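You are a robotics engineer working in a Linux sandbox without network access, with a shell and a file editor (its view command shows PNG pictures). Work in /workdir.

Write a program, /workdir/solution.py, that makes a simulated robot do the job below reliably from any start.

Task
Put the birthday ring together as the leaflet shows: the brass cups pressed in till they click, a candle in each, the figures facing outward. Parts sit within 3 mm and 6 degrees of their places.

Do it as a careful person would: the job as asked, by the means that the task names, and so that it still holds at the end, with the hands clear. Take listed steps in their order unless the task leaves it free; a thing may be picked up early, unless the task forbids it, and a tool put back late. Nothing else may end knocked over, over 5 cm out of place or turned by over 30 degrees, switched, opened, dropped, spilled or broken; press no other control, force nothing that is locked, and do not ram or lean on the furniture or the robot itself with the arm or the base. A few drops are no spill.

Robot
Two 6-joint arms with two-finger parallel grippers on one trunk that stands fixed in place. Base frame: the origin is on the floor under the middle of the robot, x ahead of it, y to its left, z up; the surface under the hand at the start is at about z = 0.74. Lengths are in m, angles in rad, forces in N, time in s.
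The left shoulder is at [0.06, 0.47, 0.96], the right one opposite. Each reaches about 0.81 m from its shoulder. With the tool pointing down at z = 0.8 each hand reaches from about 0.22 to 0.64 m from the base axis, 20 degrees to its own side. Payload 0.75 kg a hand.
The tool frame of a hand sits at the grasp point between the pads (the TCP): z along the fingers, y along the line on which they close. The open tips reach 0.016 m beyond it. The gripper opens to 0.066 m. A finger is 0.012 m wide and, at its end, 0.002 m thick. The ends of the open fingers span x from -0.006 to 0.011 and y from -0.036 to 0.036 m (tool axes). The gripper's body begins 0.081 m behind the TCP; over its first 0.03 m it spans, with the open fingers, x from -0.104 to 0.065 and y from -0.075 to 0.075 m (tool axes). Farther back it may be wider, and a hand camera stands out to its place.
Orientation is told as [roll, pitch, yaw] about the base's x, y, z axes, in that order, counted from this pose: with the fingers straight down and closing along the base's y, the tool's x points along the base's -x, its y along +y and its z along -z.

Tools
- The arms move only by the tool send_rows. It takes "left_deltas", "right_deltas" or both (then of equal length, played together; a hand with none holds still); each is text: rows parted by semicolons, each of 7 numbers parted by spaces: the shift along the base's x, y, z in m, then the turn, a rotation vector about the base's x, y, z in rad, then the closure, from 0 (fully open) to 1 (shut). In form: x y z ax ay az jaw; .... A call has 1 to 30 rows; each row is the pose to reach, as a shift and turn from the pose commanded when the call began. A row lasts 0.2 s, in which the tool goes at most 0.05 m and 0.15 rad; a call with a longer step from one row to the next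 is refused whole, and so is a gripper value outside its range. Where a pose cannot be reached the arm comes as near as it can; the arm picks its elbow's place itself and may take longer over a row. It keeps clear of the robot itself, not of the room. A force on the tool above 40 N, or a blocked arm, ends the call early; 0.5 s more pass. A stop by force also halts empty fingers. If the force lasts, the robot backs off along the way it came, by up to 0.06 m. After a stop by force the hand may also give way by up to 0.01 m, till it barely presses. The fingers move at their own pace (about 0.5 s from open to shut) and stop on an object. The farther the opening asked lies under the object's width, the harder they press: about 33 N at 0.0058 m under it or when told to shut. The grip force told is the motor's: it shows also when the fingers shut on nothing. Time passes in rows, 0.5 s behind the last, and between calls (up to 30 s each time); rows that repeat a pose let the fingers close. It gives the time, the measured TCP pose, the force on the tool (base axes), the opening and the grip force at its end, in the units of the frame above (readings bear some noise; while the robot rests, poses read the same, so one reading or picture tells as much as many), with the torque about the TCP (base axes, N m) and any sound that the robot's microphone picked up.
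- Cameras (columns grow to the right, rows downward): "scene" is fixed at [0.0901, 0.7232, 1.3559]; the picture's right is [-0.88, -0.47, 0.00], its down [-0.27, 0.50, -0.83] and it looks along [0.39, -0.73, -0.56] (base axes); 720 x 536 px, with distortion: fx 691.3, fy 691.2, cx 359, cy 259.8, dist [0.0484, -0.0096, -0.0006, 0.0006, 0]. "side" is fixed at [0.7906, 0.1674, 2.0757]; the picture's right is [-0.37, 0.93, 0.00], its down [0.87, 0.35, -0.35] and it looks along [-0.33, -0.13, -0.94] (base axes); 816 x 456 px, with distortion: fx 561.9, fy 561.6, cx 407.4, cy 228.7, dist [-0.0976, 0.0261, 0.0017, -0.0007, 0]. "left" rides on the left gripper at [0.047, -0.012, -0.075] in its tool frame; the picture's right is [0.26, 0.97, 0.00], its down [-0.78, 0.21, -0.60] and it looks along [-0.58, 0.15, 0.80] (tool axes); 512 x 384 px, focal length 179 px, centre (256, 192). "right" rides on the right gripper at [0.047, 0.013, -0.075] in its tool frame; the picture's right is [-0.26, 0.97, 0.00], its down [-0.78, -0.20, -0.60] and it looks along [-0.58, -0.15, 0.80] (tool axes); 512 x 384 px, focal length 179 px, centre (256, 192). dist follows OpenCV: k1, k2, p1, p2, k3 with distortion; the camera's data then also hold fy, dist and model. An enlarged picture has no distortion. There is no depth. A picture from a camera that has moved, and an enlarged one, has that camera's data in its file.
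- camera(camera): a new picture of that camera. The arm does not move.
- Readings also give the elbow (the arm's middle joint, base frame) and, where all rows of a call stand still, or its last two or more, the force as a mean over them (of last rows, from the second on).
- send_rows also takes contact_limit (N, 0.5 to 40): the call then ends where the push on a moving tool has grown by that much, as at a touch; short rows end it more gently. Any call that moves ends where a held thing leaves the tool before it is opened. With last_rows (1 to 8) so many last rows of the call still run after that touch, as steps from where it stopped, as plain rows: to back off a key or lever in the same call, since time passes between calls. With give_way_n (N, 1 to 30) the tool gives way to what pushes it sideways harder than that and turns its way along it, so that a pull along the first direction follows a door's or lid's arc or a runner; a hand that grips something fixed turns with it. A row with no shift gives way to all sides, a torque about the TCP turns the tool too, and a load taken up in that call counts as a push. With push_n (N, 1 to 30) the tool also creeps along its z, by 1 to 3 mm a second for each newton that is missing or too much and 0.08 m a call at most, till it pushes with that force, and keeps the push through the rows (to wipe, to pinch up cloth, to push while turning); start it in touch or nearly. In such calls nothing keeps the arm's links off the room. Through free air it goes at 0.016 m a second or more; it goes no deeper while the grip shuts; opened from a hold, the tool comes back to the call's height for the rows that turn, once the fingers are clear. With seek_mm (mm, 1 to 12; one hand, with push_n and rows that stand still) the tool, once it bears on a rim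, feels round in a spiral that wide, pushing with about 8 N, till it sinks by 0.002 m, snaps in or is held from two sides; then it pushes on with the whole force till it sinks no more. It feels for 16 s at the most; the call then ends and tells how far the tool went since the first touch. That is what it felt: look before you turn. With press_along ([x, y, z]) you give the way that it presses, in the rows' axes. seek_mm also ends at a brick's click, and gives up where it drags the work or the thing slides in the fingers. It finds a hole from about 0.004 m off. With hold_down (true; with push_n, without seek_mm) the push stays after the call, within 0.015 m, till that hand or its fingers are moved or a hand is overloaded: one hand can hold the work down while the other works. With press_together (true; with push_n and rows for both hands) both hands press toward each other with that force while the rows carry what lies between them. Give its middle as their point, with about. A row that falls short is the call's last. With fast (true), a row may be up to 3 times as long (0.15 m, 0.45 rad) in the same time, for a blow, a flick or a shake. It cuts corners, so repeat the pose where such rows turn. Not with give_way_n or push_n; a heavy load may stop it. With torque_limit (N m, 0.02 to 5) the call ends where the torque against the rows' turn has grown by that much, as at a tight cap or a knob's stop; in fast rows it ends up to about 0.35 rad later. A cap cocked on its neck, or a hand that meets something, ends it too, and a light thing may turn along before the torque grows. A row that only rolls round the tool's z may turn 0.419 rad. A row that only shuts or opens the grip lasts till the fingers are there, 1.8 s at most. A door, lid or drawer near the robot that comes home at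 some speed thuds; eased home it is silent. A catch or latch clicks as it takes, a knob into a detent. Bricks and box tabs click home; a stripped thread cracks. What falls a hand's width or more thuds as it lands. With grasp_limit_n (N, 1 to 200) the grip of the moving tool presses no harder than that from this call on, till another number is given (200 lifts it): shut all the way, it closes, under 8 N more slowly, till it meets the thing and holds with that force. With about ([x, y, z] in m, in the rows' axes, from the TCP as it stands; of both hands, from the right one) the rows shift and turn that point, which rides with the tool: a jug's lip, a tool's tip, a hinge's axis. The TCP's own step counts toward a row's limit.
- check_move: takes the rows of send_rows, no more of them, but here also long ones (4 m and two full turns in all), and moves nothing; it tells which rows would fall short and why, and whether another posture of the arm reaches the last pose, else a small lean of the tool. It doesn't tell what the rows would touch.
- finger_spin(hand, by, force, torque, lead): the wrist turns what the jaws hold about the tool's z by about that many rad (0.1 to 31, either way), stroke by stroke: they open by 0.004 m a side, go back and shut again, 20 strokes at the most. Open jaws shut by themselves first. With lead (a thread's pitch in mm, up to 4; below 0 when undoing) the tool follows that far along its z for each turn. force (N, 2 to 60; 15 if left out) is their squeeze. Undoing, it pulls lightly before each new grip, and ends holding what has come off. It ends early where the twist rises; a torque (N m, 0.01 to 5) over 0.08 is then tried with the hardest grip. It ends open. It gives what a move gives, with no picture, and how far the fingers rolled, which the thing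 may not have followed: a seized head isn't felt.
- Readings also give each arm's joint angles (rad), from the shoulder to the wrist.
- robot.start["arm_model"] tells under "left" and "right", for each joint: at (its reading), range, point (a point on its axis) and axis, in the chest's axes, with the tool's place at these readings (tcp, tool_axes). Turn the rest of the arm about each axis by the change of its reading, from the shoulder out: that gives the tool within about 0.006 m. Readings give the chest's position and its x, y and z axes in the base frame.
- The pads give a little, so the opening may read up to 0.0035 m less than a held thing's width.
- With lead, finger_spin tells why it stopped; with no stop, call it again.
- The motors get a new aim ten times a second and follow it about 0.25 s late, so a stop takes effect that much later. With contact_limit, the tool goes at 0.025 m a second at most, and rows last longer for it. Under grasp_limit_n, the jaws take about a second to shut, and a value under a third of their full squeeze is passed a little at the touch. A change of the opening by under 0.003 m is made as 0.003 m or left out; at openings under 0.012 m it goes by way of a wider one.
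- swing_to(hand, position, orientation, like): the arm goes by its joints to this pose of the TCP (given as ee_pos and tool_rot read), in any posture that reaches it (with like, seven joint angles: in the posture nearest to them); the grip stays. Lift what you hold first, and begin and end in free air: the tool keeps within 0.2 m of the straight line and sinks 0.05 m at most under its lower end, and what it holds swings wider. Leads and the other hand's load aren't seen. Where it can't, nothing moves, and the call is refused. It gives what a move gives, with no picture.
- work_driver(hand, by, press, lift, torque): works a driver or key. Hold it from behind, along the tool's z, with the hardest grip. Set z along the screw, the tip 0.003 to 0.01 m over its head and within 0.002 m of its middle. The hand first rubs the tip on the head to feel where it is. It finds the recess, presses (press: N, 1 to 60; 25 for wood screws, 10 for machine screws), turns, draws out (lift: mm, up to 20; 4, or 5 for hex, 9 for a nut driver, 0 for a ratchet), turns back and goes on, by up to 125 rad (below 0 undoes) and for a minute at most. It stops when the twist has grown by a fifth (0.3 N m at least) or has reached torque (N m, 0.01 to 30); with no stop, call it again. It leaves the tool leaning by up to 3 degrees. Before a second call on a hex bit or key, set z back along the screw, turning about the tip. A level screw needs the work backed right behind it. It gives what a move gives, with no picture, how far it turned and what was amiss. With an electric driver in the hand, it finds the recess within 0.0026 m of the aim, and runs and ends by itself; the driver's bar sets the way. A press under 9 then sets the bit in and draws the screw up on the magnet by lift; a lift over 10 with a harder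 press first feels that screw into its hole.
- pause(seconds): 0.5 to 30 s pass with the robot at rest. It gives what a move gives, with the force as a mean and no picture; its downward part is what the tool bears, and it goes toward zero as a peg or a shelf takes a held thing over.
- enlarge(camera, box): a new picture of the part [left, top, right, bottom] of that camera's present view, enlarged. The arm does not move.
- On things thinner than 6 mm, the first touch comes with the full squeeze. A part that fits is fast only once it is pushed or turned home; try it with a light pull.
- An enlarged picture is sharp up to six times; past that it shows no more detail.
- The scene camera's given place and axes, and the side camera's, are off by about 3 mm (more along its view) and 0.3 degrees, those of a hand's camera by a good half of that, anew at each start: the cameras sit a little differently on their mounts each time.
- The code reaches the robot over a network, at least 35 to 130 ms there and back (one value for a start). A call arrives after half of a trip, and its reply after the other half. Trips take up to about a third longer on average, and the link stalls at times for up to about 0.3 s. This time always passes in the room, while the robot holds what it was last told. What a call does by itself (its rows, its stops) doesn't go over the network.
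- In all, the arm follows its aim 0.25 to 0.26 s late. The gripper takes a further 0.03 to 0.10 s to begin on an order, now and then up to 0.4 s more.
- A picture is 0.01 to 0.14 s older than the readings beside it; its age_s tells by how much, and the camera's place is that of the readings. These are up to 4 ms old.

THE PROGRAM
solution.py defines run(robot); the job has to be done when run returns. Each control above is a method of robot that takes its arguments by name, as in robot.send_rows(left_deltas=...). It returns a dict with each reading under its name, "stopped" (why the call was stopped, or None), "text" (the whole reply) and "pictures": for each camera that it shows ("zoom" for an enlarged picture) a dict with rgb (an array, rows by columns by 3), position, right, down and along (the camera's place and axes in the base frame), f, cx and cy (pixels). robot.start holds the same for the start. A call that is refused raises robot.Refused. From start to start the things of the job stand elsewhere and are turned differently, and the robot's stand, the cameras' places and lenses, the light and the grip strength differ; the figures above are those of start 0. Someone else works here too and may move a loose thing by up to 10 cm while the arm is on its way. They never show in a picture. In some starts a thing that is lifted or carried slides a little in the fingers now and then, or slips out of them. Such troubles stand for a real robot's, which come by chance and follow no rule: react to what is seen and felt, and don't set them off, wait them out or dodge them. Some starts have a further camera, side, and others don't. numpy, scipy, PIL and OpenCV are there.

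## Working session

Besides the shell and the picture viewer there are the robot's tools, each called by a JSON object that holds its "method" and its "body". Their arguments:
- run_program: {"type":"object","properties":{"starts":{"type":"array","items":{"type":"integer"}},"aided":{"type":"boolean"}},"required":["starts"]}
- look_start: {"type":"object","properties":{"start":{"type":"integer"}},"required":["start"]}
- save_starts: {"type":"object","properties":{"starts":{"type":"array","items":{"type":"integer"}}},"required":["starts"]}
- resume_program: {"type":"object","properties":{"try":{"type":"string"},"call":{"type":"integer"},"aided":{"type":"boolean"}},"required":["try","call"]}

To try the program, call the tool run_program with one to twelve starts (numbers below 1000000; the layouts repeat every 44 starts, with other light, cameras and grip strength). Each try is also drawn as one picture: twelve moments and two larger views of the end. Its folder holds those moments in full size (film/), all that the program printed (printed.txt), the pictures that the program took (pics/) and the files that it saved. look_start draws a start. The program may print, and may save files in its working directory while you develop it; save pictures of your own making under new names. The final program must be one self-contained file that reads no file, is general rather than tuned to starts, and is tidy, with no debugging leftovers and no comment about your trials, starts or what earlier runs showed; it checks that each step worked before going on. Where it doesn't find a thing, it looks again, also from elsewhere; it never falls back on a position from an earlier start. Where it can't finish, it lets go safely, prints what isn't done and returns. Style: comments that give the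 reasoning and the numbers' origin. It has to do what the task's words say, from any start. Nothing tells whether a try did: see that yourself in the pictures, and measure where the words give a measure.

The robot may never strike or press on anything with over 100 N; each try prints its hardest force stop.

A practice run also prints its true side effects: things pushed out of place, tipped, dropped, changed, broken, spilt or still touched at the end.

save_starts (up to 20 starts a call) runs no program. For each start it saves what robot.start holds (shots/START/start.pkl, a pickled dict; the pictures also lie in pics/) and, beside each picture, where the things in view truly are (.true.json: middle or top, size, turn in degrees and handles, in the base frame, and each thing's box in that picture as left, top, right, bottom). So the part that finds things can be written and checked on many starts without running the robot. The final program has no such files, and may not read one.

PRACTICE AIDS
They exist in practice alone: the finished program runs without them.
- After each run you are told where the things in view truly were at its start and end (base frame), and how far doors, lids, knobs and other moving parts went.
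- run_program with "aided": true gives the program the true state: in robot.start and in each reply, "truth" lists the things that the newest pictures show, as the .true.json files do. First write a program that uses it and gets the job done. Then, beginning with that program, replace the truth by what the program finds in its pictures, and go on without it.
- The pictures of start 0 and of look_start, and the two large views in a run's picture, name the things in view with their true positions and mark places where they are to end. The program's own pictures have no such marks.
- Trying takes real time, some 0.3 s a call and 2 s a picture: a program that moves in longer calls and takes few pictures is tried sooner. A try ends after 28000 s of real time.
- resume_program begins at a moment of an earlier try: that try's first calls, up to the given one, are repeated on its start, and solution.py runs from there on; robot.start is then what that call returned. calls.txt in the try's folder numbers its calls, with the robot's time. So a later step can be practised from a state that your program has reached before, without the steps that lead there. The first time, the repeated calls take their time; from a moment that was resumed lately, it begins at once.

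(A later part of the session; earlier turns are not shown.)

{"method": "run_program", "body": {"starts": [704,705,709,712,714,718,733,735,736,737]}}

```text
start 704: the program ran to its end; ended at 958 s after 616 calls; force stops 0; side effects: none; picture: runs/068_start704/film.png
truly, at the start (base frame, m): ring quarter middle [0.537, 0.026, 0.749], turned -174.0 degrees; ring quarter middle [0.508, 0.255, 0.749], turned -63.0 degrees; ring quarter middle [0.338, -0.029, 0.749], turned 105.0 degrees; ring quarter middle [0.32, 0.249, 0.749], turned 37.0 degrees; birthday candle middle [0.562, -0.109, 0.785], turned 180.0 degrees; birthday candle middle [0.562, -0.148, 0.785], turned 180.0 degrees; birthday candle middle [0.562, -0.187, 0.785], turned 180.0 degrees; birthday candle middle [0.562, -0.226, 0.785], turned 180.0 degrees; birthday candle middle [0.562, -0.265, 0.785], turned 180.0 degrees; heart figure middle [0.348, -0.146, 0.764], turned 26.0 degrees; flower figure middle [0.517, -0.357, 0.768], turned 3.0 degrees; five figure middle [0.476, -0.051, 0.771], turned -64.0 degrees; brass candle cup middle [0.44, 0.129, 0.752], turned 69.0 degrees; brass candle cup middle [0.364, 0.139, 0.752], turned -6.0 degrees; brass candle cup middle [0.271, -0.258, 0.752], turned 144.0 degrees; brass candle cup middle [0.371, -0.336, 0.752], turned -170.0 degrees
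truly, at the end (base frame, m): ring quarter middle [0.354, -0.081, 0.749], turned -179.0 degrees; ring quarter middle [0.427, -0.006, 0.749], turned -89.0 degrees; ring quarter middle [0.352, 0.067, 0.749], turned 1.0 degrees; ring quarter middle [0.279, -0.008, 0.749], turned 91.0 degrees; birthday candle middle [0.322, -0.084, 0.798], turned 137.0 degrees; birthday candle middle [0.43, -0.037, 0.798], turned 114.0 degrees; birthday candle middle [0.429, 0.026, 0.798], turned 160.0 degrees; birthday candle middle [0.32, 0.068, 0.798], turned 162.0 degrees; birthday candle middle [0.276, 0.024, 0.798], turned -125.0 degrees; heart figure middle [0.277, -0.039, 0.771], turned 114.0 degrees; flower figure middle [0.386, -0.082, 0.775], turned 23.0 degrees; five figure middle [0.383, 0.07, 0.778], turned 157.0 degrees; brass candle cup middle [0.43, -0.038, 0.761], turned 151.0 degrees; brass candle cup middle [0.429, 0.026, 0.761], turned 14.0 degrees; brass candle cup middle [0.322, -0.084, 0.761], turned 153.0 degrees; brass candle cup middle [0.276, 0.024, 0.761], turned -133.0 degrees

start 705: the program ran to its end; ended at 943 s after 642 calls; force stops 1, the hardest at 40 N; side effects: none; picture: runs/068_start705/film.png
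truly, at the start (base frame, m): ring quarter middle [0.323, 0.025, 0.749], turned 86.0 degrees; ring quarter middle [0.508, 0.038, 0.749], turned -90.0 degrees; ring quarter middle [0.325, 0.204, 0.749], turned -84.0 degrees; ring quarter middle [0.52, 0.188, 0.749], turned -169.0 degrees; birthday candle middle [0.575, -0.204, 0.785], turned 180.0 degrees; birthday candle middle [0.575, -0.243, 0.785], turned 180.0 degrees; birthday candle middle [0.575, -0.282, 0.785], turned 180.0 degrees; birthday candle middle [0.575, -0.321, 0.785], turned 180.0 degrees; birthday candle middle [0.575, -0.36, 0.785], turned 180.0 degrees; heart figure middle [0.364, -0.174, 0.764], turned 70.0 degrees; flower figure middle [0.348, -0.241, 0.768], turned 80.0 degrees; five figure middle [0.386, -0.116, 0.771], turned 49.0 degrees; brass candle cup middle [0.255, -0.01, 0.752], turned 93.0 degrees; brass candle cup middle [0.505, -0.137, 0.752], turned -15.0 degrees; brass candle cup middle [0.444, 0.007, 0.752], turned -172.0 degrees; brass candle cup middle [0.717, -0.355, 0.752], turned 82.0 degrees
truly, at the end (base frame, m): ring quarter middle [0.366, -0.162, 0.749], turned -178.0 degrees; ring quarter middle [0.436, -0.085, 0.749], turned -88.0 degrees; ring quarter middle [0.36, -0.014, 0.749], turned 2.0 degrees; ring quarter middle [0.29, -0.091, 0.749], turned 92.0 degrees; birthday candle middle [0.334, -0.165, 0.798], turned 146.0 degrees; birthday candle middle [0.44, -0.117, 0.798], turned 143.0 degrees; birthday candle middle [0.438, -0.053, 0.798], turned 145.0 degrees; birthday candle middle [0.329, -0.013, 0.798], turned 138.0 degrees; birthday candle middle [0.286, -0.059, 0.798], turned -126.0 degrees; heart figure middle [0.289, -0.122, 0.771], turned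 114.0 degrees; flower figure middle [0.397, -0.163, 0.775], turned 24.0 degrees; five figure middle [0.392, -0.011, 0.778], turned 160.0 degrees; brass candle cup middle [0.329, -0.013, 0.761], turned 167.0 degrees; brass candle cup middle [0.44, -0.117, 0.761], turned -9.0 degrees; brass candle cup middle [0.438, -0.053, 0.761], turned 129.0 degrees; brass candle cup middle [0.286, -0.059, 0.761], turned -120.0 degrees
Looking again, since the cup is not where it was.

start 709: the program ran to its end; ended at 1046 s after 710 calls; force stops 1, the hardest at 42 N; side effects: none; picture: runs/068_start709/film.png
truly, at the start (base frame, m): ring quarter middle [0.539, 0.066, 0.749], turned -88.0 degrees; ring quarter middle [0.55, 0.373, 0.749], turned -177.0 degrees; ring quarter middle [0.339, 0.066, 0.749], turned 6.0 degrees; ring quarter middle [0.386, 0.228, 0.749], turned -114.0 degrees; birthday candle middle [0.544, -0.059, 0.785], turned -166.0 degrees; birthday candle middle [0.553, -0.097, 0.785], turned -166.0 degrees; birthday candle middle [0.562, -0.135, 0.785], turned -166.0 degrees; birthday candle middle [0.572, -0.173, 0.785], turned -166.0 degrees; birthday candle middle [0.581, -0.211, 0.785], turned -166.0 degrees; heart figure middle [0.314, -0.225, 0.764], turned -34.0 degrees; flower figure middle [0.538, 0.212, 0.768], turned 70.0 degrees; five figure middle [0.656, -0.218, 0.771], turned 66.0 degrees; brass candle cup middle [0.33, -0.139, 0.752], turned 41.0 degrees; brass candle cup middle [0.283, 0.158, 0.752], turned 93.0 degrees; brass candle cup middle [0.399, -0.069, 0.752], turned 8.0 degrees; brass candle cup middle [0.272, -0.108, 0.752], turned -110.0 degrees
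truly, at the end (base frame, m): ring quarter middle [0.278, 0.041, 0.749], turned 88.0 degrees; ring quarter middle [0.35, -0.035, 0.749], turned 178.0 degrees; ring quarter middle [0.427, 0.036, 0.749], turned -92.0 degrees; ring quarter middle [0.355, 0.112, 0.749], turned -2.0 degrees; birthday candle middle [0.277, 0.073, 0.798], turned -99.0 degrees; birthday candle middle [0.319, -0.036, 0.798], turned 9.0 degrees; birthday candle middle [0.382, -0.038, 0.798], turned -72.0 degrees; birthday candle middle [0.43, 0.068, 0.798], turned -92.0 degrees; birthday candle middle [0.386, 0.114, 0.798], turned -144.0 degrees; heart figure middle [0.323, 0.115, 0.771], turned 21.0 degrees; flower figure middle [0.275, 0.009, 0.775], turned 111.0 degrees; five figure middle [0.428, 0.005, 0.778], turned 66.0 degrees; brass candle cup middle [0.382, -0.038, 0.761], turned 43.0 degrees; brass candle cup middle [0.277, 0.072, 0.761], turned 72.0 degrees; brass candle cup middle [0.43, 0.068, 0.761], turned -153.0 degrees; brass candle cup middle [0.319, -0.037, 0.761], turned -107.0 degrees

start 712: the program ran to its end; ended at 894 s after 586 calls; force stops 0; side effects: none; picture: runs/068_start712/film.png
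truly, at the start (base frame, m): ring quarter middle [0.488, 0.204, 0.749], turned 93.0 degrees; ring quarter middle [0.545, 0.389, 0.749], turned 4.0 degrees; ring quarter middle [0.343, 0.243, 0.749], turned 179.0 degrees; ring quarter middle [0.308, 0.136, 0.749], turned -160.0 degrees; birthday candle middle [0.525, -0.054, 0.785], turned 180.0 degrees; birthday candle middle [0.525, -0.093, 0.785], turned 180.0 degrees; birthday candle middle [0.525, -0.132, 0.785], turned 180.0 degrees; birthday candle middle [0.525, -0.171, 0.785], turned 180.0 degrees; birthday candle middle [0.525, -0.21, 0.785], turned 180.0 degrees; heart figure middle [0.544, 0.013, 0.764], turned 6.0 degrees; flower figure middle [0.352, -0.103, 0.768], turned -29.0 degrees; five figure middle [0.224, -0.071, 0.771], turned 142.0 degrees; brass candle cup middle [0.453, 0.075, 0.752], turned 171.0 degrees; brass candle cup middle [0.31, -0.015, 0.752], turned 157.0 degrees; brass candle cup middle [0.674, -0.179, 0.752], turned -32.0 degrees; brass candle cup middle [0.37, 0.024, 0.752], turned 85.0 degrees
truly, at the end (base frame, m): ring quarter middle [0.245, 0.085, 0.749], turned 61.0 degrees; ring quarter middle [0.272, -0.016, 0.749], turned 150.0 degrees; ring quarter middle [0.373, 0.012, 0.749], turned -120.0 degrees; ring quarter middle [0.345, 0.112, 0.749], turned -30.0 degrees; birthday candle middle [0.258, 0.114, 0.798], turned 166.0 degrees; birthday candle middle [0.244, -0.002, 0.798], turned -173.0 degrees; birthday candle middle [0.298, -0.033, 0.798], turned 159.0 degrees; birthday candle middle [0.39, 0.038, 0.798], turned 141.0 degrees; birthday candle middle [0.374, 0.099, 0.798], turned 156.0 degrees; heart figure middle [0.319, 0.13, 0.771], turned -7.0 degrees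; flower figure middle [0.227, 0.059, 0.775], turned -97.0 degrees; five figure middle [0.359, -0.017, 0.778], turned 38.0 degrees; brass candle cup middle [0.299, -0.034, 0.761], turned -180.0 degrees; brass candle cup middle [0.39, 0.038, 0.761], turned 164.0 degrees; brass candle cup middle [0.374, 0.099, 0.761], turned 17.0 degrees; brass candle cup middle [0.258, 0.114, 0.761], turned 77.0 degrees

start 714: the program ran to its end; ended at 1003 s after 642 calls; force stops 0; side effects: none; picture: runs/068_start714/film.png
truly, at the start (base frame, m): ring quarter middle [0.518, 0.095, 0.749], turned -62.0 degrees; ring quarter middle [0.534, 0.281, 0.749], turned 5.0 degrees; ring quarter middle [0.342, 0.025, 0.749], turned 150.0 degrees; ring quarter middle [0.372, 0.257, 0.749], turned -57.0 degrees; birthday candle middle [0.559, -0.135, 0.785], turned -175.0 degrees; birthday candle middle [0.562, -0.174, 0.785], turned -175.0 degrees; birthday candle middle [0.566, -0.212, 0.785], turned -175.0 degrees; birthday candle middle [0.569, -0.251, 0.785], turned -175.0 degrees; birthday candle middle [0.573, -0.29, 0.785], turned -175.0 degrees; heart figure middle [0.722, -0.274, 0.764], turned 148.0 degrees; flower figure middle [0.39, -0.278, 0.749], turned -83.0 degrees; five figure middle [0.362, -0.141, 0.771], turned 3.0 degrees; brass candle cup middle [0.486, -0.064, 0.752], turned 70.0 degrees; brass candle cup middle [0.287, -0.144, 0.752], turned 169.0 degrees; brass candle cup middle [0.33, -0.284, 0.752], turned 152.0 degrees; brass candle cup middle [0.252, -0.273, 0.752], turned 73.0 degrees
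truly, at the end (base frame, m): ring quarter middle [0.43, -0.026, 0.749], turned -121.0 degrees; ring quarter middle [0.404, 0.075, 0.749], turned -31.0 degrees; ring quarter middle [0.302, 0.05, 0.749], turned 60.0 degrees; ring quarter middle [0.329, -0.052, 0.749], turned 149.0 degrees; birthday candle middle [0.416, -0.054, 0.798], turned -110.0 degrees; birthday candle middle [0.432, 0.062, 0.798], turned -92.0 degrees; birthday candle middle [0.378, 0.093, 0.798], turned -62.0 degrees; birthday candle middle [0.285, 0.024, 0.798], turned 160.0 degrees; birthday candle middle [0.301, -0.038, 0.798], turned -133.0 degrees; heart figure middle [0.355, -0.07, 0.771], turned 172.0 degrees; flower figure middle [0.448, 0.0, 0.775], turned 81.0 degrees; five figure middle [0.316, 0.078, 0.778], turned -143.0 degrees; brass candle cup middle [0.416, -0.055, 0.761], turned -17.0 degrees; brass candle cup middle [0.432, 0.061, 0.761], turned -63.0 degrees; brass candle cup middle [0.301, -0.038, 0.761], turned -136.0 degrees; brass candle cup middle [0.284, 0.024, 0.761], turned -162.0 degrees

start 718: the program ran to its end; ended at 878 s after 615 calls; force stops 0; side effects: none; picture: runs/068_start718/film.png
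truly, at the start (base frame, m): ring quarter middle [0.561, 0.022, 0.749], turned -3.0 degrees; ring quarter middle [0.586, 0.234, 0.749], turned 102.0 degrees; ring quarter middle [0.36, 0.163, 0.749], turned -121.0 degrees; ring quarter middle [0.485, 0.254, 0.749], turned -86.0 degrees; birthday candle middle [0.585, -0.115, 0.785], turned -168.0 degrees; birthday candle middle [0.593, -0.153, 0.785], turned -168.0 degrees; birthday candle middle [0.601, -0.191, 0.785], turned -168.0 degrees; birthday candle middle [0.61, -0.23, 0.785], turned -168.0 degrees; birthday candle middle [0.618, -0.268, 0.785], turned -168.0 degrees; heart figure middle [0.335, -0.087, 0.764], turned 87.0 degrees; flower figure middle [0.444, -0.038, 0.768], turned -165.0 degrees; five figure middle [0.434, -0.225, 0.771], turned -43.0 degrees; brass candle cup middle [0.459, -0.284, 0.752], turned -75.0 degrees; brass candle cup middle [0.391, -0.312, 0.752], turned -17.0 degrees; brass candle cup middle [0.563, 0.117, 0.752], turned -138.0 degrees; brass candle cup middle [0.34, -0.216, 0.752], turned 168.0 degrees
truly, at the end (base frame, m): ring quarter middle [0.363, -0.004, 0.749], turned 29.0 degrees; ring quarter middle [0.334, -0.104, 0.749], turned 119.0 degrees; ring quarter middle [0.435, -0.133, 0.749], turned -151.0 degrees; ring quarter middle [0.464, -0.033, 0.749], turned -61.0 degrees; birthday candle middle [0.389, 0.014, 0.798], turned -111.0 degrees; birthday candle middle [0.317, -0.078, 0.798], turned 17.0 degrees; birthday candle middle [0.348, -0.133, 0.798], turned -101.0 degrees; birthday candle middle [0.464, -0.119, 0.798], turned -102.0 degrees; birthday candle middle [0.482, -0.059, 0.798], turned -131.0 degrees; heart figure middle [0.451, -0.004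, 0.771], turned 141.0 degrees; flower figure middle [0.334, -0.017, 0.775], turned 51.0 degrees; five figure middle [0.409, -0.15, 0.778], turned 7.0 degrees; brass candle cup middle [0.464, -0.119, 0.761], turned -8.0 degrees; brass candle cup middle [0.348, -0.133, 0.761], turned 32.0 degrees; brass candle cup middle [0.39, 0.014, 0.761], turned -120.0 degrees; brass candle cup middle [0.317, -0.078, 0.761], turned 171.0 degrees

start 733: the program ran to its end; ended at 1078 s after 713 calls; force stops 0; side effects: none; picture: runs/068_start733/film.png
truly, at the start (base frame, m): ring quarter middle [0.47, -0.054, 0.749], turned 8.0 degrees; ring quarter middle [0.472, 0.058, 0.749], turned -16.0 degrees; ring quarter middle [0.234, 0.082, 0.749], turned -86.0 degrees; ring quarter middle [0.351, 0.221, 0.749], turned -177.0 degrees; birthday candle middle [0.505, -0.162, 0.785], turned -178.0 degrees; birthday candle middle [0.507, -0.201, 0.785], turned -178.0 degrees; birthday candle middle [0.508, -0.24, 0.785], turned -178.0 degrees; birthday candle middle [0.51, -0.279, 0.785], turned -178.0 degrees; birthday candle middle [0.512, -0.318, 0.785], turned -178.0 degrees; heart figure middle [0.225, -0.069, 0.764], turned 77.0 degrees; flower figure middle [0.276, -0.185, 0.768], turned -178.0 degrees; five figure middle [0.262, -0.244, 0.771], turned -142.0 degrees; brass candle cup middle [0.329, -0.176, 0.752], turned 16.0 degrees; brass candle cup middle [0.326, -0.249, 0.752], turned -173.0 degrees; brass candle cup middle [0.353, 0.134, 0.752], turned 42.0 degrees; brass candle cup middle [0.29, -0.069, 0.752], turned 5.0 degrees
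truly, at the end (base frame, m): ring quarter middle [0.389, -0.09, 0.749], turned -147.0 degrees; ring quarter middle [0.411, 0.012, 0.749], turned -57.0 degrees; ring quarter middle [0.309, 0.035, 0.749], turned 33.0 degrees; ring quarter middle [0.286, -0.068, 0.749], turned 123.0 degrees; birthday candle middle [0.364, -0.109, 0.798], turned 145.0 degrees; birthday candle middle [0.43, -0.013, 0.798], turned -64.0 degrees; birthday candle middle [0.396, 0.041, 0.798], turned -78.0 degrees; birthday candle middle [0.281, 0.02, 0.798], turned 170.0 degrees; birthday candle middle [0.267, -0.042, 0.798], turned -129.0 degrees; heart figure middle [0.301, -0.096, 0.771], turned -36.0 degrees; flower figure middle [0.417, -0.074, 0.775], turned -124.0 degrees; five figure middle [0.334, 0.054, 0.778], turned -169.0 degrees; brass candle cup middle [0.363, -0.109, 0.761], turned 34.0 degrees; brass candle cup middle [0.281, 0.02, 0.761], turned -130.0 degrees; brass candle cup middle [0.43, -0.013, 0.761], turned -94.0 degrees; brass candle cup middle [0.267, -0.042, 0.761], turned 63.0 degrees
Looking again, since the blue quarter is not where it was.

start 735: the program ran to its end; ended at 949 s after 617 calls; force stops 0; side effects: none; picture: runs/068_start735/film.png
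truly, at the start (base frame, m): ring quarter middle [0.462, -0.036, 0.749], turned 99.0 degrees; ring quarter middle [0.503, 0.137, 0.749], turned 89.0 degrees; ring quarter middle [0.257, 0.194, 0.749], turned 78.0 degrees; ring quarter middle [0.37, 0.121, 0.749], turned -88.0 degrees; birthday candle middle [0.505, -0.219, 0.785], turned -176.0 degrees; birthday candle middle [0.508, -0.257, 0.785], turned -176.0 degrees; birthday candle middle [0.511, -0.296, 0.785], turned -176.0 degrees; birthday candle middle [0.513, -0.335, 0.785], turned -176.0 degrees; birthday candle middle [0.516, -0.374, 0.785], turned -176.0 degrees; heart figure middle [0.305, -0.369, 0.764], turned 116.0 degrees; flower figure middle [0.682, -0.382, 0.768], turned 151.0 degrees; five figure middle [0.368, -0.128, 0.771], turned -48.0 degrees; brass candle cup middle [0.383, -0.053, 0.752], turned -99.0 degrees; brass candle cup middle [0.309, -0.259, 0.752], turned -23.0 degrees; brass candle cup middle [0.243, -0.335, 0.752], turned -98.0 degrees; brass candle cup middle [0.366, -0.18, 0.752], turned -161.0 degrees
truly, at the end (base frame, m): ring quarter middle [0.275, 0.007, 0.749], turned 88.0 degrees; ring quarter middle [0.346, -0.069, 0.749], turned 178.0 degrees; ring quarter middle [0.423, 0.002, 0.749], turned -92.0 degrees; ring quarter middle [0.352, 0.079, 0.749], turned -2.0 degrees; birthday candle middle [0.274, 0.039, 0.798], turned -36.0 degrees; birthday candle middle [0.314, -0.071, 0.798], turned 145.0 degrees; birthday candle middle [0.378, -0.073, 0.798], turned 147.0 degrees; birthday candle middle [0.427, 0.034, 0.798], turned -78.0 degrees; birthday candle middle [0.384, 0.081, 0.798], turned -141.0 degrees; heart figure middle [0.321, 0.083, 0.771],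 turned 20.0 degrees; flower figure middle [0.272, -0.024, 0.775], turned -70.0 degrees; five figure middle [0.425, -0.03, 0.778], turned 65.0 degrees; brass candle cup middle [0.314, -0.071, 0.761], turned -107.0 degrees; brass candle cup middle [0.427, 0.033, 0.761], turned -164.0 degrees; brass candle cup middle [0.384, 0.08, 0.761], turned 155.0 degrees; brass candle cup middle [0.378, -0.073, 0.761], turned 132.0 degrees

start 736: the program ran to its end; ended at 891 s after 584 calls; force stops 0; side effects: none; picture: runs/068_start736/film.png
truly, at the start (base frame, m): ring quarter middle [0.46, -0.065, 0.749], turned 138.0 degrees; ring quarter middle [0.462, 0.113, 0.749], turned -90.0 degrees; ring quarter middle [0.258, 0.147, 0.749], turned 103.0 degrees; ring quarter middle [0.371, 0.181, 0.749], turned -80.0 degrees; birthday candle middle [0.525, -0.204, 0.785], turned 180.0 degrees; birthday candle middle [0.525, -0.243, 0.785], turned 180.0 degrees; birthday candle middle [0.525, -0.282, 0.785], turned 180.0 degrees; birthday candle middle [0.525, -0.321, 0.785], turned 180.0 degrees; birthday candle middle [0.525, -0.36, 0.785], turned 180.0 degrees; heart figure middle [0.633, -0.347, 0.764], turned -28.0 degrees; flower figure middle [0.331, -0.232, 0.768], turned 63.0 degrees; five figure middle [0.247, -0.198, 0.771], turned 132.0 degrees; brass candle cup middle [0.35, -0.139, 0.752], turned 48.0 degrees; brass candle cup middle [0.235, -0.045, 0.752], turned -41.0 degrees; brass candle cup middle [0.472, -0.369, 0.752], turned 87.0 degrees; brass candle cup middle [0.471, -0.311, 0.752], turned -106.0 degrees
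truly, at the end (base frame, m): ring quarter middle [0.414, -0.033, 0.749], turned -116.0 degrees; ring quarter middle [0.381, 0.066, 0.749], turned -27.0 degrees; ring quarter middle [0.282, 0.033, 0.749], turned 64.0 degrees; ring quarter middle [0.316, -0.066, 0.749], turned 154.0 degrees; birthday candle middle [0.403, -0.062, 0.798], turned 149.0 degrees; birthday candle middle [0.41, 0.054, 0.798], turned -68.0 degrees; birthday candle middle [0.354, 0.082, 0.798], turned -65.0 degrees; birthday candle middle [0.266, 0.006, 0.798], turned 156.0 degrees; birthday candle middle [0.286, -0.054, 0.798], turned -84.0 degrees; heart figure middle [0.343, -0.082, 0.771], turned -5.0 degrees; flower figure middle [0.431, -0.005, 0.775], turned -94.0 degrees; five figure middle [0.293, 0.062, 0.778], turned -139.0 degrees; brass candle cup middle [0.41, 0.054, 0.761], turned -121.0 degrees; brass candle cup middle [0.403, -0.062, 0.761], turned -148.0 degrees; brass candle cup middle [0.286, -0.054, 0.761], turned 137.0 degrees; brass candle cup middle [0.266, 0.006, 0.761], turned -41.0 degrees

start 737: the program ran to its end; ended at 1321 s after 845 calls; force stops 0; side effects: none; picture: runs/068_start737/film.png
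truly, at the start (base frame, m): ring quarter middle [0.415, -0.036, 0.749], turned 45.0 degrees; ring quarter middle [0.499, 0.125, 0.749], turned -23.0 degrees; ring quarter middle [0.323, 0.166, 0.749], turned -105.0 degrees; ring quarter middle [0.432, 0.288, 0.749], turned -81.0 degrees; birthday candle middle [0.569, -0.128, 0.785], turned 167.0 degrees; birthday candle middle [0.561, -0.166, 0.785], turned 167.0 degrees; birthday candle middle [0.552, -0.204, 0.785], turned 167.0 degrees; birthday candle middle [0.543, -0.242, 0.785], turned 167.0 degrees; birthday candle middle [0.534, -0.28, 0.785], turned 167.0 degrees; heart figure middle [0.286, -0.025, 0.764], turned -95.0 degrees; flower figure middle [0.36, -0.226, 0.768], turned -126.0 degrees; five figure middle [0.377, -0.327, 0.771], turned 114.0 degrees; brass candle cup middle [0.374, -0.166, 0.752], turned -69.0 degrees; brass candle cup middle [0.237, -0.013, 0.752], turned -24.0 degrees; brass candle cup middle [0.272, -0.161, 0.752], turned -13.0 degrees; brass candle cup middle [0.289, -0.239, 0.752], turned 87.0 degrees
truly, at the end (base frame, m): ring quarter middle [0.43, -0.071, 0.749], turned -118.0 degrees; ring quarter middle [0.399, 0.029, 0.749], turned -28.0 degrees; ring quarter middle [0.299, -0.002, 0.749], turned 62.0 degrees; ring quarter middle [0.33, -0.101, 0.749], turned 152.0 degrees; birthday candle middle [0.418, -0.099, 0.798], turned 147.0 degrees; birthday candle middle [0.429, 0.017, 0.798], turned 149.0 degrees; birthday candle middle [0.372, 0.046, 0.798], turned 151.0 degrees; birthday candle middle [0.282, -0.029, 0.798], turned 145.0 degrees; birthday candle middle [0.301, -0.089, 0.798], turned -140.0 degrees; heart figure middle [0.358, -0.118, 0.771],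 turned 175.0 degrees; flower figure middle [0.448, -0.044, 0.775], turned -95.0 degrees; five figure middle [0.312, 0.027, 0.778], turned -140.0 degrees; brass candle cup middle [0.418, -0.1, 0.761], turned -115.0 degrees; brass candle cup middle [0.301, -0.089, 0.761], turned -44.0 degrees; brass candle cup middle [0.429, 0.017, 0.761], turned 161.0 degrees; brass candle cup middle [0.373, 0.046, 0.761], turned -102.0 degrees
Looking again, since the green quarter slipped out of the fingers.
Looking again, since the green quarter slipped out of the fingers.
Looking again, since the cup is not where it was.
```

```bash
cd /workdir; cat > runs/ends068.txt <<'E'
704:354 -81 -179 427 -6 -89 352 67 1 279 -8 91|322 -84 430 -37 429 26 320 68 276 24|277 -39 114 386 -82 23 383 70 157
705:366 -162 -178 436 -85 -88 360 -14 2 290 -91 92|334 -165 440 -117 438 -53 329 -13 286 -59|289 -122 114 397 -163 24 392 -11 160
709:278 41 88 350 -35 178 427 36 -92 355 112 -2|277 73 319 -36 382 -38 430 68 386 114|323 115 21 275 9 111 428 5 66
712:245 85 61 272 -16 150 373 12 -120 345 112 -30|258 114 244 -2 298 -33 390 38 374 99|319 130 -7 227 59 -97 359 -17 38
714:430 -26 -121 404 75 -31 302 50 60 329 -52 149|416 -54 432 62 378 93 285 24 301 -38|355 -70 172 448 0 81 316 78 -143
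718:363 -4 29 334 -104 119 435 -133 -151 464 -33 -61|389 14 317 -78 348 -133 464 -119 482 -59|451 -4 141 334 -17 51 409 -150 7
733:389 -90 -147 411 12 -57 309 35 33 286 -68 123|364 -109 430 -13 396 41 281 20 267 -42|301 -96 -36 417 -74 -124 334 54 -169
735:275 7 88 346 -69 178 423 2 -92 352 79 -2|274 39 314 -71 378 -73 427 34 384 81|321 83 20 272 -24 -70 425 -30 65
736:414 -33 -116 381 66 -27 282 33 64 316 -66 154|403 -62 410 54 354 82 266 6 286 -54|343 -82 -5 431 -5 -94 293 62 -139
737:430 -71 -118 399 29 -28 299 -2 62 330 -101 152|418 -99 429 17 372 46 282 -29 301 -89|358 -118 175 448 -44 -95 312 27 -140
E
python3 tools/ends.py runs/ends068.txt; sync
```

```text
704 against the whole ring: worst 1.2 mm, 1.5 deg; against blue alone: 1.6 mm
705 against the whole ring: worst 1.1 mm, 0.5 deg; against blue alone: 0.8 mm
709 against the whole ring: worst 1.0 mm, 0.5 deg; against blue alone: 1.5 mm
712 against the whole ring: worst 1.1 mm, 0.8 deg; against blue alone: 1.8 mm
714 against the whole ring: worst 1.3 mm, 0.8 deg; against blue alone: 1.8 mm
718 against the whole ring: worst 1.5 mm, 0.5 deg; against blue alone: 1.6 mm
733 against the whole ring: worst 1.5 mm, 1.5 deg; against blue alone: 1.8 mm
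735 against the whole ring: worst 1.9 mm, 0.5 deg; against blue alone: 1.5 mm
736 against the whole ring: worst 1.2 mm, 1.2 deg; against blue alone: 1.3 mm
737 against the whole ring: worst 1.9 mm, 0.5 deg; against blue alone: 2.5 mm
```

{"method": "run_program", "body": {"starts": [738,739,740,741,742,743,744,745,746,747]}}

```text
start 738: the program ran to its end; ended at 1051 s after 676 calls; force stops 0; side effects: none; picture: runs/069_start738/film.png
truly, at the start (base frame, m): ring quarter middle [0.533, -0.004, 0.749], turned 15.0 degrees; ring quarter middle [0.552, 0.267, 0.749], turned 89.0 degrees; ring quarter middle [0.308, 0.181, 0.749], turned -76.0 degrees; ring quarter middle [0.412, 0.164, 0.749], turned 98.0 degrees; birthday candle middle [0.549, -0.121, 0.785], turned -166.0 degrees; birthday candle middle [0.559, -0.159, 0.785], turned -166.0 degrees; birthday candle middle [0.569, -0.197, 0.785], turned -166.0 degrees; birthday candle middle [0.578, -0.235, 0.785], turned -166.0 degrees; birthday candle middle [0.588, -0.273, 0.785], turned -166.0 degrees; heart figure middle [0.328, -0.054, 0.764], turned -163.0 degrees; flower figure middle [0.33, -0.119, 0.768], turned -67.0 degrees; five figure middle [0.552, 0.099, 0.771], turned -17.0 degrees; brass candle cup middle [0.379, -0.237, 0.752], turned -10.0 degrees; brass candle cup middle [0.386, -0.07, 0.752], turned 92.0 degrees; brass candle cup middle [0.408, -0.17, 0.752], turned 177.0 degrees; brass candle cup middle [0.313, -0.217, 0.752], turned 177.0 degrees
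truly, at the end (base frame, m): ring quarter middle [0.415, -0.049, 0.749], turned -119.0 degrees; ring quarter middle [0.387, 0.052, 0.749], turned -30.0 degrees; ring quarter middle [0.286, 0.024, 0.749], turned 61.0 degrees; ring quarter middle [0.314, -0.077, 0.749], turned 150.0 degrees; birthday candle middle [0.401, -0.078, 0.798], turned -101.0 degrees; birthday candle middle [0.416, 0.038, 0.798], turned -98.0 degrees; birthday candle middle [0.36, 0.07, 0.798], turned -86.0 degrees; birthday candle middle [0.269, -0.002, 0.798], turned -68.0 degrees; birthday candle middle [0.286, -0.063, 0.798], turned -138.0 degrees; heart figure middle [0.341, -0.094, 0.771], turned 173.0 degrees; flower figure middle [0.432, -0.023, 0.775], turned -97.0 degrees; five figure middle [0.299, 0.053, 0.778], turned -142.0 degrees; brass candle cup middle [0.401, -0.078, 0.761], turned 4.0 degrees; brass candle cup middle [0.286, -0.063, 0.761], turned 121.0 degrees; brass candle cup middle [0.36, 0.07, 0.761], turned -120.0 degrees; brass candle cup middle [0.415, 0.038, 0.761], turned 152.0 degrees
Looking again, since the cup is not where it was.

start 739: the program ran to its end; ended at 1040 s after 668 calls; force stops 0; side effects: none; picture: runs/069_start739/film.png
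truly, at the start (base frame, m): ring quarter middle [0.447, 0.047, 0.749], turned 175.0 degrees; ring quarter middle [0.531, 0.203, 0.749], turned -78.0 degrees; ring quarter middle [0.321, 0.197, 0.749], turned 80.0 degrees; ring quarter middle [0.422, 0.242, 0.749], turned -84.0 degrees; birthday candle middle [0.565, -0.148, 0.785], turned -179.0 degrees; birthday candle middle [0.565, -0.187, 0.785], turned -179.0 degrees; birthday candle middle [0.566, -0.226, 0.785], turned -179.0 degrees; birthday candle middle [0.566, -0.265, 0.785], turned -179.0 degrees; birthday candle middle [0.566, -0.304, 0.785], turned -179.0 degrees; heart figure middle [0.385, -0.152, 0.764], turned 153.0 degrees; flower figure middle [0.298, 0.024, 0.768], turned 131.0 degrees; five figure middle [0.551, -0.063, 0.771], turned -174.0 degrees; brass candle cup middle [0.363, -0.095, 0.752], turned 0.0 degrees; brass candle cup middle [0.285, -0.157, 0.752], turned 153.0 degrees; brass candle cup middle [0.483, -0.025, 0.752], turned -133.0 degrees; brass candle cup middle [0.349, -0.284, 0.752], turned -30.0 degrees
truly, at the end (base frame, m): ring quarter middle [0.294, -0.052, 0.749], turned 121.0 degrees; ring quarter middle [0.396, -0.077, 0.749], turned -149.0 degrees; ring quarter middle [0.42, 0.025, 0.749], turned -59.0 degrees; ring quarter middle [0.319, 0.049, 0.749], turned 31.0 degrees; birthday candle middle [0.276, -0.027, 0.798], turned 174.0 degrees; birthday candle middle [0.37, -0.096, 0.798], turned 147.0 degrees; birthday candle middle [0.424, -0.063, 0.798], turned 159.0 degrees; birthday candle middle [0.406, 0.053, 0.798], turned -66.0 degrees; birthday candle middle [0.344, 0.068, 0.798], turned -128.0 degrees; heart figure middle [0.291, 0.035, 0.771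], turned 53.0 degrees; flower figure middle [0.308, -0.08, 0.775], turned 144.0 degrees; five figure middle [0.438, -0.001, 0.778], turned 98.0 degrees; brass candle cup middle [0.37, -0.095, 0.761], turned -13.0 degrees; brass candle cup middle [0.275, -0.027, 0.761], turned 119.0 degrees; brass candle cup middle [0.406, 0.053, 0.761], turned -60.0 degrees; brass candle cup middle [0.424, -0.063, 0.761], turned -14.0 degrees

start 740: the program ran to its end; ended at 866 s after 611 calls; force stops 0; side effects: none; picture: runs/069_start740/film.png
truly, at the start (base frame, m): ring quarter middle [0.507, 0.016, 0.749], turned 96.0 degrees; ring quarter middle [0.648, 0.3, 0.749], turned 170.0 degrees; ring quarter middle [0.371, 0.007, 0.749], turned -177.0 degrees; ring quarter middle [0.376, 0.22, 0.749], turned -30.0 degrees; birthday candle middle [0.549, -0.095, 0.785], turned 177.0 degrees; birthday candle middle [0.547, -0.134, 0.785], turned 177.0 degrees; birthday candle middle [0.545, -0.173, 0.785], turned 177.0 degrees; birthday candle middle [0.544, -0.212, 0.785], turned 177.0 degrees; birthday candle middle [0.542, -0.25, 0.785], turned 177.0 degrees; heart figure middle [0.297, -0.299, 0.764], turned -82.0 degrees; flower figure middle [0.623, -0.333, 0.768], turned -133.0 degrees; five figure middle [0.416, -0.146, 0.771], turned 175.0 degrees; brass candle cup middle [0.257, 0.216, 0.752], turned -62.0 degrees; brass candle cup middle [0.331, 0.094, 0.752], turned -148.0 degrees; brass candle cup middle [0.344, -0.262, 0.752], turned 149.0 degrees; brass candle cup middle [0.401, -0.256, 0.752], turned -87.0 degrees
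truly, at the end (base frame, m): ring quarter middle [0.352, 0.027, 0.749], turned -1.0 degrees; ring quarter middle [0.278, -0.046, 0.749], turned 89.0 degrees; ring quarter middle [0.35, -0.121, 0.749], turned 179.0 degrees; ring quarter middle [0.425, -0.048, 0.749], turned -91.0 degrees; birthday candle middle [0.384, 0.029, 0.798], turned 137.0 degrees; birthday candle middle [0.275, -0.014, 0.798], turned 170.0 degrees; birthday candle middle [0.275, -0.077, 0.798], turned 170.0 degrees; birthday candle middle [0.382, -0.124, 0.798], turned 144.0 degrees; birthday candle middle [0.427, -0.079, 0.798], turned -161.0 degrees; heart figure middle [0.429, -0.016, 0.771], turned 112.0 degrees; flower figure middle [0.321, 0.03, 0.775], turned -158.0 degrees; five figure middle [0.319, -0.122, 0.778], turned -23.0 degrees; brass candle cup middle [0.275, -0.014, 0.761], turned -134.0 degrees; brass candle cup middle [0.384, 0.029, 0.761], turned -144.0 degrees; brass candle cup middle [0.275, -0.077, 0.761], turned -178.0 degrees; brass candle cup middle [0.382, -0.124, 0.761], turned -63.0 degrees

start 741: the program ran to its end; ended at 877 s after 608 calls; force stops 0; side effects: none; picture: runs/069_start741/film.png
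truly, at the start (base frame, m): ring quarter middle [0.281, -0.272, 0.749], turned 2.0 degrees; ring quarter middle [0.492, 0.175, 0.749], turned -65.0 degrees; ring quarter middle [0.351, 0.188, 0.749], turned 83.0 degrees; ring quarter middle [0.353, 0.012, 0.749], turned -95.0 degrees; birthday candle middle [0.526, -0.208, 0.785], turned -179.0 degrees; birthday candle middle [0.527, -0.247, 0.785], turned -179.0 degrees; birthday candle middle [0.528, -0.286, 0.785], turned -179.0 degrees; birthday candle middle [0.528, -0.325, 0.785], turned -179.0 degrees; birthday candle middle [0.529, -0.364, 0.785], turned -179.0 degrees; heart figure middle [0.523, -0.142, 0.764], turned 103.0 degrees; flower figure middle [0.346, -0.122, 0.768], turned 12.0 degrees; five figure middle [0.457, -0.147, 0.771], turned -64.0 degrees; brass candle cup middle [0.267, 0.014, 0.752], turned 77.0 degrees; brass candle cup middle [0.233, 0.077, 0.752], turned -38.0 degrees; brass candle cup middle [0.453, -0.037, 0.752], turned 76.0 degrees; brass candle cup middle [0.543, -0.008, 0.752], turned -16.0 degrees
truly, at the end (base frame, m): ring quarter middle [0.457, -0.031, 0.749], turned -119.0 degrees; ring quarter middle [0.429, 0.07, 0.749], turned -30.0 degrees; ring quarter middle [0.328, 0.043, 0.749], turned 60.0 degrees; ring quarter middle [0.356, -0.058, 0.749], turned 150.0 degrees; birthday candle middle [0.444, -0.059, 0.798], turned -51.0 degrees; birthday candle middle [0.458, 0.057, 0.798], turned -67.0 degrees; birthday candle middle [0.403, 0.089, 0.798], turned -51.0 degrees; birthday candle middle [0.311, 0.017, 0.798], turned -35.0 degrees; birthday candle middle [0.328, -0.044, 0.798], turned -108.0 degrees; heart figure middle [0.383, -0.076, 0.771], turned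 173.0 degrees; flower figure middle [0.474, -0.004, 0.775], turned -97.0 degrees; five figure middle [0.342, 0.072, 0.778], turned -142.0 degrees; brass candle cup middle [0.311, 0.017, 0.761], turned 104.0 degrees; brass candle cup middle [0.403, 0.088, 0.761], turned 101.0 degrees; brass candle cup middle [0.327, -0.044, 0.761], turned 59.0 degrees; brass candle cup middle [0.443, -0.059, 0.761], turned -71.0 degrees

start 742: the program ran to its end; ended at 1064 s after 660 calls; force stops 0; side effects: none; picture: runs/069_start742/film.png
truly, at the start (base frame, m): ring quarter middle [0.509, -0.05, 0.749], turned -106.0 degrees; ring quarter middle [0.493, 0.158, 0.749], turned -95.0 degrees; ring quarter middle [0.354, 0.089, 0.749], turned -132.0 degrees; ring quarter middle [0.343, 0.244, 0.749], turned 9.0 degrees; birthday candle middle [0.498, -0.187, 0.785], turned 176.0 degrees; birthday candle middle [0.495, -0.226, 0.785], turned 176.0 degrees; birthday candle middle [0.492, -0.265, 0.785], turned 176.0 degrees; birthday candle middle [0.489, -0.304, 0.785], turned 176.0 degrees; birthday candle middle [0.486, -0.343, 0.785], turned 176.0 degrees; heart figure middle [0.285, -0.33, 0.764], turned 40.0 degrees; flower figure middle [0.239, -0.209, 0.768], turned -28.0 degrees; five figure middle [0.325, -0.029, 0.771], turned -128.0 degrees; brass candle cup middle [0.331, -0.122, 0.752], turned -101.0 degrees; brass candle cup middle [0.386, -0.13, 0.752], turned 136.0 degrees; brass candle cup middle [0.3, -0.271, 0.752], turned -117.0 degrees; brass candle cup middle [0.353, -0.323, 0.752], turned -79.0 degrees
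truly, at the end (base frame, m): ring quarter middle [0.372, -0.066, 0.749], turned -178.0 degrees; ring quarter middle [0.445, 0.009, 0.749], turned -89.0 degrees; ring quarter middle [0.369, 0.081, 0.749], turned 1.0 degrees; ring quarter middle [0.297, 0.005, 0.749], turned 91.0 degrees; birthday candle middle [0.341, -0.07, 0.798], turned 151.0 degrees; birthday candle middle [0.448, -0.023, 0.798], turned -55.0 degrees; birthday candle middle [0.447, 0.041, 0.798], turned -56.0 degrees; birthday candle middle [0.338, 0.083, 0.798], turned -67.0 degrees; birthday candle middle [0.294, 0.037, 0.798], turned -127.0 degrees; heart figure middle [0.295, -0.026, 0.771], turned 114.0 degrees; flower figure middle [0.404, -0.068, 0.775], turned -156.0 degrees; five figure middle [0.401, 0.084, 0.778], turned 159.0 degrees; brass candle cup middle [0.341, -0.07, 0.761], turned -89.0 degrees; brass candle cup middle [0.448, -0.023, 0.761], turned 120.0 degrees; brass candle cup middle [0.338, 0.083, 0.761], turned 104.0 degrees; brass candle cup middle [0.294, 0.037, 0.761], turned -168.0 degrees
Looking again, since the red quarter slipped out of the fingers.

start 743: the program ran to its end; ended at 1165 s after 752 calls; force stops 0; side effects: none; picture: runs/069_start743/film.png
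truly, at the start (base frame, m): ring quarter middle [0.499, -0.04, 0.749], turned -15.0 degrees; ring quarter middle [0.643, 0.308, 0.749], turned -7.0 degrees; ring quarter middle [0.301, 0.236, 0.749], turned -88.0 degrees; ring quarter middle [0.414, 0.25, 0.749], turned -86.0 degrees; birthday candle middle [0.588, -0.158, 0.785], turned 180.0 degrees; birthday candle middle [0.588, -0.197, 0.785], turned 180.0 degrees; birthday candle middle [0.588, -0.236, 0.785], turned 180.0 degrees; birthday candle middle [0.588, -0.275, 0.785], turned 180.0 degrees; birthday candle middle [0.587, -0.314, 0.785], turned 180.0 degrees; heart figure middle [0.675, -0.261, 0.764], turned 68.0 degrees; flower figure middle [0.581, 0.091, 0.768], turned 16.0 degrees; five figure middle [0.372, -0.266, 0.771], turned 111.0 degrees; brass candle cup middle [0.375, -0.174, 0.752], turned -35.0 degrees; brass candle cup middle [0.316, -0.268, 0.752], turned -159.0 degrees; brass candle cup middle [0.281, -0.001, 0.752], turned 1.0 degrees; brass candle cup middle [0.529, -0.217, 0.752], turned 154.0 degrees
truly, at the end (base frame, m): ring quarter middle [0.354, 0.069, 0.749], turned 0.0 degrees; ring quarter middle [0.28, -0.004, 0.749], turned 89.0 degrees; ring quarter middle [0.353, -0.078, 0.749], turned 180.0 degrees; ring quarter middle [0.428, -0.005, 0.749], turned -91.0 degrees; birthday candle middle [0.386, 0.072, 0.798], turned -85.0 degrees; birthday candle middle [0.278, 0.027, 0.798], turned 171.0 degrees; birthday candle middle [0.277, -0.036, 0.798], turned 171.0 degrees; birthday candle middle [0.384, -0.081, 0.798], turned 156.0 degrees; birthday candle middle [0.43, -0.037, 0.798], turned -143.0 degrees; heart figure middle [0.43, 0.026, 0.771], turned 111.0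 degrees; flower figure middle [0.322, 0.071, 0.775], turned 22.0 degrees; five figure middle [0.321, -0.08, 0.778], turned -23.0 degrees; brass candle cup middle [0.278, 0.027, 0.761], turned -4.0 degrees; brass candle cup middle [0.277, -0.036, 0.761], turned -107.0 degrees; brass candle cup middle [0.386, 0.072, 0.761], turned 16.0 degrees; brass candle cup middle [0.384, -0.081, 0.761], turned -165.0 degrees
Looking again, since the five does not sit right.

start 744: the program ran to its end; ended at 1011 s after 639 calls; force stops 0; side effects: none; picture: runs/069_start744/film.png
truly, at the start (base frame, m): ring quarter middle [0.604, -0.083, 0.749], turned -100.0 degrees; ring quarter middle [0.572, 0.123, 0.749], turned -78.0 degrees; ring quarter middle [0.364, 0.127, 0.749], turned -86.0 degrees; ring quarter middle [0.469, 0.187, 0.749], turned -97.0 degrees; birthday candle middle [0.625, -0.254, 0.785], turned 180.0 degrees; birthday candle middle [0.625, -0.293, 0.785], turned 180.0 degrees; birthday candle middle [0.625, -0.332, 0.785], turned 180.0 degrees; birthday candle middle [0.625, -0.371, 0.785], turned 180.0 degrees; birthday candle middle [0.625, -0.41, 0.785], turned 180.0 degrees; heart figure middle [0.372, -0.373, 0.764], turned -57.0 degrees; flower figure middle [0.329, -0.126, 0.768], turned -17.0 degrees; five figure middle [0.57, -0.405, 0.771], turned 73.0 degrees; brass candle cup middle [0.328, -0.034, 0.752], turned 74.0 degrees; brass candle cup middle [0.521, -0.074, 0.752], turned -149.0 degrees; brass candle cup middle [0.457, -0.386, 0.752], turned 69.0 degrees; brass candle cup middle [0.387, -0.171, 0.752], turned -22.0 degrees
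truly, at the end (base frame, m): ring quarter middle [0.463, -0.025, 0.749], turned -120.0 degrees; ring quarter middle [0.436, 0.076, 0.749], turned -30.0 degrees; ring quarter middle [0.335, 0.049, 0.749], turned 60.0 degrees; ring quarter middle [0.362, -0.052, 0.749], turned 150.0 degrees; birthday candle middle [0.449, -0.053, 0.798], turned -36.0 degrees; birthday candle middle [0.465, 0.062, 0.798], turned -99.0 degrees; birthday candle middle [0.41, 0.094, 0.798], turned -98.0 degrees; birthday candle middle [0.317, 0.023, 0.798], turned -68.0 degrees; birthday candle middle [0.334, -0.038, 0.798], turned -131.0 degrees; heart figure middle [0.388, -0.07, 0.771], turned -8.0 degrees; flower figure middle [0.48, 0.001, 0.775], turned 82.0 degrees; five figure middle [0.348, 0.077, 0.778], turned -142.0 degrees; brass candle cup middle [0.41, 0.094, 0.761], turned -170.0 degrees; brass candle cup middle [0.449, -0.053, 0.761], turned -62.0 degrees; brass candle cup middle [0.317, 0.023, 0.761], turned 131.0 degrees; brass candle cup middle [0.465, 0.062, 0.761], turned -130.0 degrees

start 745: the program ran to its end; ended at 1032 s after 694 calls; force stops 0; side effects: none; picture: runs/069_start745/film.png
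truly, at the start (base frame, m): ring quarter middle [0.555, 0.15, 0.749], turned -89.0 degrees; ring quarter middle [0.496, 0.342, 0.749], turned 99.0 degrees; ring quarter middle [0.349, 0.347, 0.749], turned -134.0 degrees; ring quarter middle [0.441, 0.132, 0.749], turned -95.0 degrees; birthday candle middle [0.612, -0.055, 0.785], turned -152.0 degrees; birthday candle middle [0.63, -0.089, 0.785], turned -152.0 degrees; birthday candle middle [0.649, -0.124, 0.785], turned -152.0 degrees; birthday candle middle [0.667, -0.158, 0.785], turned -152.0 degrees; birthday candle middle [0.685, -0.193, 0.785], turned -152.0 degrees; heart figure middle [0.308, 0.048, 0.764], turned 28.0 degrees; flower figure middle [0.301, -0.162, 0.768], turned -131.0 degrees; five figure middle [0.401, -0.006, 0.771], turned 119.0 degrees; brass candle cup middle [0.292, 0.098, 0.752], turned -82.0 degrees; brass candle cup middle [0.371, 0.119, 0.752], turned 68.0 degrees; brass candle cup middle [0.365, 0.176, 0.752], turned -100.0 degrees; brass candle cup middle [0.251, -0.027, 0.752], turned -41.0 degrees
truly, at the end (base frame, m): ring quarter middle [0.278, 0.034, 0.749], turned 92.0 degrees; ring quarter middle [0.355, -0.038, 0.749], turned -179.0 degrees; ring quarter middle [0.426, 0.038, 0.749], turned -88.0 degrees; ring quarter middle [0.35, 0.109, 0.749], turned 1.0 degrees; birthday candle middle [0.275, 0.066, 0.798], turned -37.0 degrees; birthday candle middle [0.324, -0.041, 0.798], turned -25.0 degrees; birthday candle middle [0.387, -0.04, 0.798], turned -35.0 degrees; birthday candle middle [0.428, 0.069, 0.798], turned -114.0 degrees; birthday candle middle [0.381, 0.112, 0.798], turned -124.0 degrees; heart figure middle [0.319, 0.111, 0.771], turned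 23.0 degrees; flower figure middle [0.277, 0.003, 0.775], turned -65.0 degrees; five figure middle [0.43, 0.006, 0.778], turned 70.0 degrees; brass candle cup middle [0.275, 0.065, 0.761], turned -133.0 degrees; brass candle cup middle [0.382, 0.113, 0.761], turned 86.0 degrees; brass candle cup middle [0.428, 0.069, 0.761], turned -53.0 degrees; brass candle cup middle [0.387, -0.04, 0.761], turned 92.0 degrees
Looking again, since the red quarter is not where it was.

start 746: the program ran to its end; ended at 1006 s after 686 calls; force stops 0; side effects: none; picture: runs/069_start746/film.png
truly, at the start (base frame, m): ring quarter middle [0.527, 0.035, 0.749], turned -37.0 degrees; ring quarter middle [0.529, 0.208, 0.749], turned -78.0 degrees; ring quarter middle [0.334, 0.227, 0.749], turned -85.0 degrees; ring quarter middle [0.428, 0.209, 0.749], turned -86.0 degrees; birthday candle middle [0.534, -0.174, 0.785], turned -171.0 degrees; birthday candle middle [0.541, -0.212, 0.785], turned -171.0 degrees; birthday candle middle [0.547, -0.251, 0.785], turned -171.0 degrees; birthday candle middle [0.553, -0.289, 0.785], turned -171.0 degrees; birthday candle middle [0.559, -0.328, 0.785], turned -171.0 degrees; heart figure middle [0.324, -0.182, 0.764], turned 106.0 degrees; flower figure middle [0.58, -0.08, 0.768], turned -163.0 degrees; five figure middle [0.691, -0.258, 0.771], turned 165.0 degrees; brass candle cup middle [0.351, 0.108, 0.752], turned 111.0 degrees; brass candle cup middle [0.298, 0.039, 0.752], turned 103.0 degrees; brass candle cup middle [0.396, -0.122, 0.752], turned -131.0 degrees; brass candle cup middle [0.364, -0.032, 0.752], turned -117.0 degrees
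truly, at the end (base frame, m): ring quarter middle [0.425, -0.039, 0.749], turned -90.0 degrees; ring quarter middle [0.351, 0.035, 0.749], turned 0.0 degrees; ring quarter middle [0.277, -0.04, 0.749], turned 90.0 degrees; ring quarter middle [0.351, -0.113, 0.749], turned -180.0 degrees; birthday candle middle [0.427, -0.071, 0.798], turned 153.0 degrees; birthday candle middle [0.383, 0.038, 0.798], turned -73.0 degrees; birthday candle middle [0.32, 0.037, 0.798], turned -31.0 degrees; birthday candle middle [0.274, -0.071, 0.798], turned 173.0 degrees; birthday candle middle [0.319, -0.116, 0.798], turned -137.0 degrees; heart figure middle [0.382, -0.115, 0.771], turned 23.0 degrees; flower figure middle [0.428, -0.008, 0.775], turned -68.0 degrees; five figure middle [0.275, -0.008, 0.778], turned -112.0 degrees; brass candle cup middle [0.383, 0.037, 0.761], turned 108.0 degrees; brass candle cup middle [0.319, 0.037, 0.761], turned 110.0 degrees; brass candle cup middle [0.274, -0.071, 0.761], turned -88.0 degrees; brass candle cup middle [0.319, -0.115, 0.761], turned -136.0 degrees

start 747: the program ran to its end; ended at 1178 s after 806 calls; force stops 0; side effects: none; picture: runs/069_start747/film.png
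truly, at the start (base frame, m): ring quarter middle [0.59, -0.031, 0.749], turned -77.0 degrees; ring quarter middle [0.585, 0.184, 0.749], turned 76.0 degrees; ring quarter middle [0.401, -0.059, 0.749], turned 87.0 degrees; ring quarter middle [0.427, 0.198, 0.749], turned 142.0 degrees; birthday candle middle [0.586, -0.214, 0.785], turned -172.0 degrees; birthday candle middle [0.591, -0.253, 0.785], turned -172.0 degrees; birthday candle middle [0.597, -0.291, 0.785], turned -172.0 degrees; birthday candle middle [0.603, -0.33, 0.785], turned -172.0 degrees; birthday candle middle [0.608, -0.369, 0.785], turned -172.0 degrees; heart figure middle [0.417, -0.204, 0.764], turned 180.0 degrees; flower figure middle [0.614, -0.157, 0.768], turned -149.0 degrees; five figure middle [0.508, -0.008, 0.771], turned 144.0 degrees; brass candle cup middle [0.318, -0.123, 0.752], turned 115.0 degrees; brass candle cup middle [0.493, -0.088, 0.752], turned 82.0 degrees; brass candle cup middle [0.424, -0.253, 0.752], turned -88.0 degrees; brass candle cup middle [0.399, -0.346, 0.752], turned -107.0 degrees
truly, at the end (base frame, m): ring quarter middle [0.422, -0.153, 0.749], turned 179.0 degrees; ring quarter middle [0.496, -0.08, 0.749], turned -90.0 degrees; ring quarter middle [0.422, -0.005, 0.749], turned -1.0 degrees; ring quarter middle [0.348, -0.079, 0.749], turned 90.0 degrees; birthday candle middle [0.39, -0.155, 0.798], turned -92.0 degrees; birthday candle middle [0.498, -0.111, 0.798], turned 151.0 degrees; birthday candle middle [0.498, -0.048, 0.798], turned -60.0 degrees; birthday candle middle [0.39, -0.002, 0.798], turned -76.0 degrees; birthday candle middle [0.345, -0.047, 0.798], turned -122.0 degrees; heart figure middle [0.346, -0.11, 0.771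], turned -67.0 degrees; flower figure middle [0.453, -0.156, 0.775], turned 21.0 degrees; five figure middle [0.453, -0.004, 0.778], turned 157.0 degrees; brass candle cup middle [0.39, -0.155, 0.761], turned 120.0 degrees; brass candle cup middle [0.498, -0.048, 0.761], turned -123.0 degrees; brass candle cup middle [0.498, -0.111, 0.761], turned -62.0 degrees; brass candle cup middle [0.345, -0.047, 0.761], turned -65.0 degrees
Looking again, since the blue quarter is not where it was.
```

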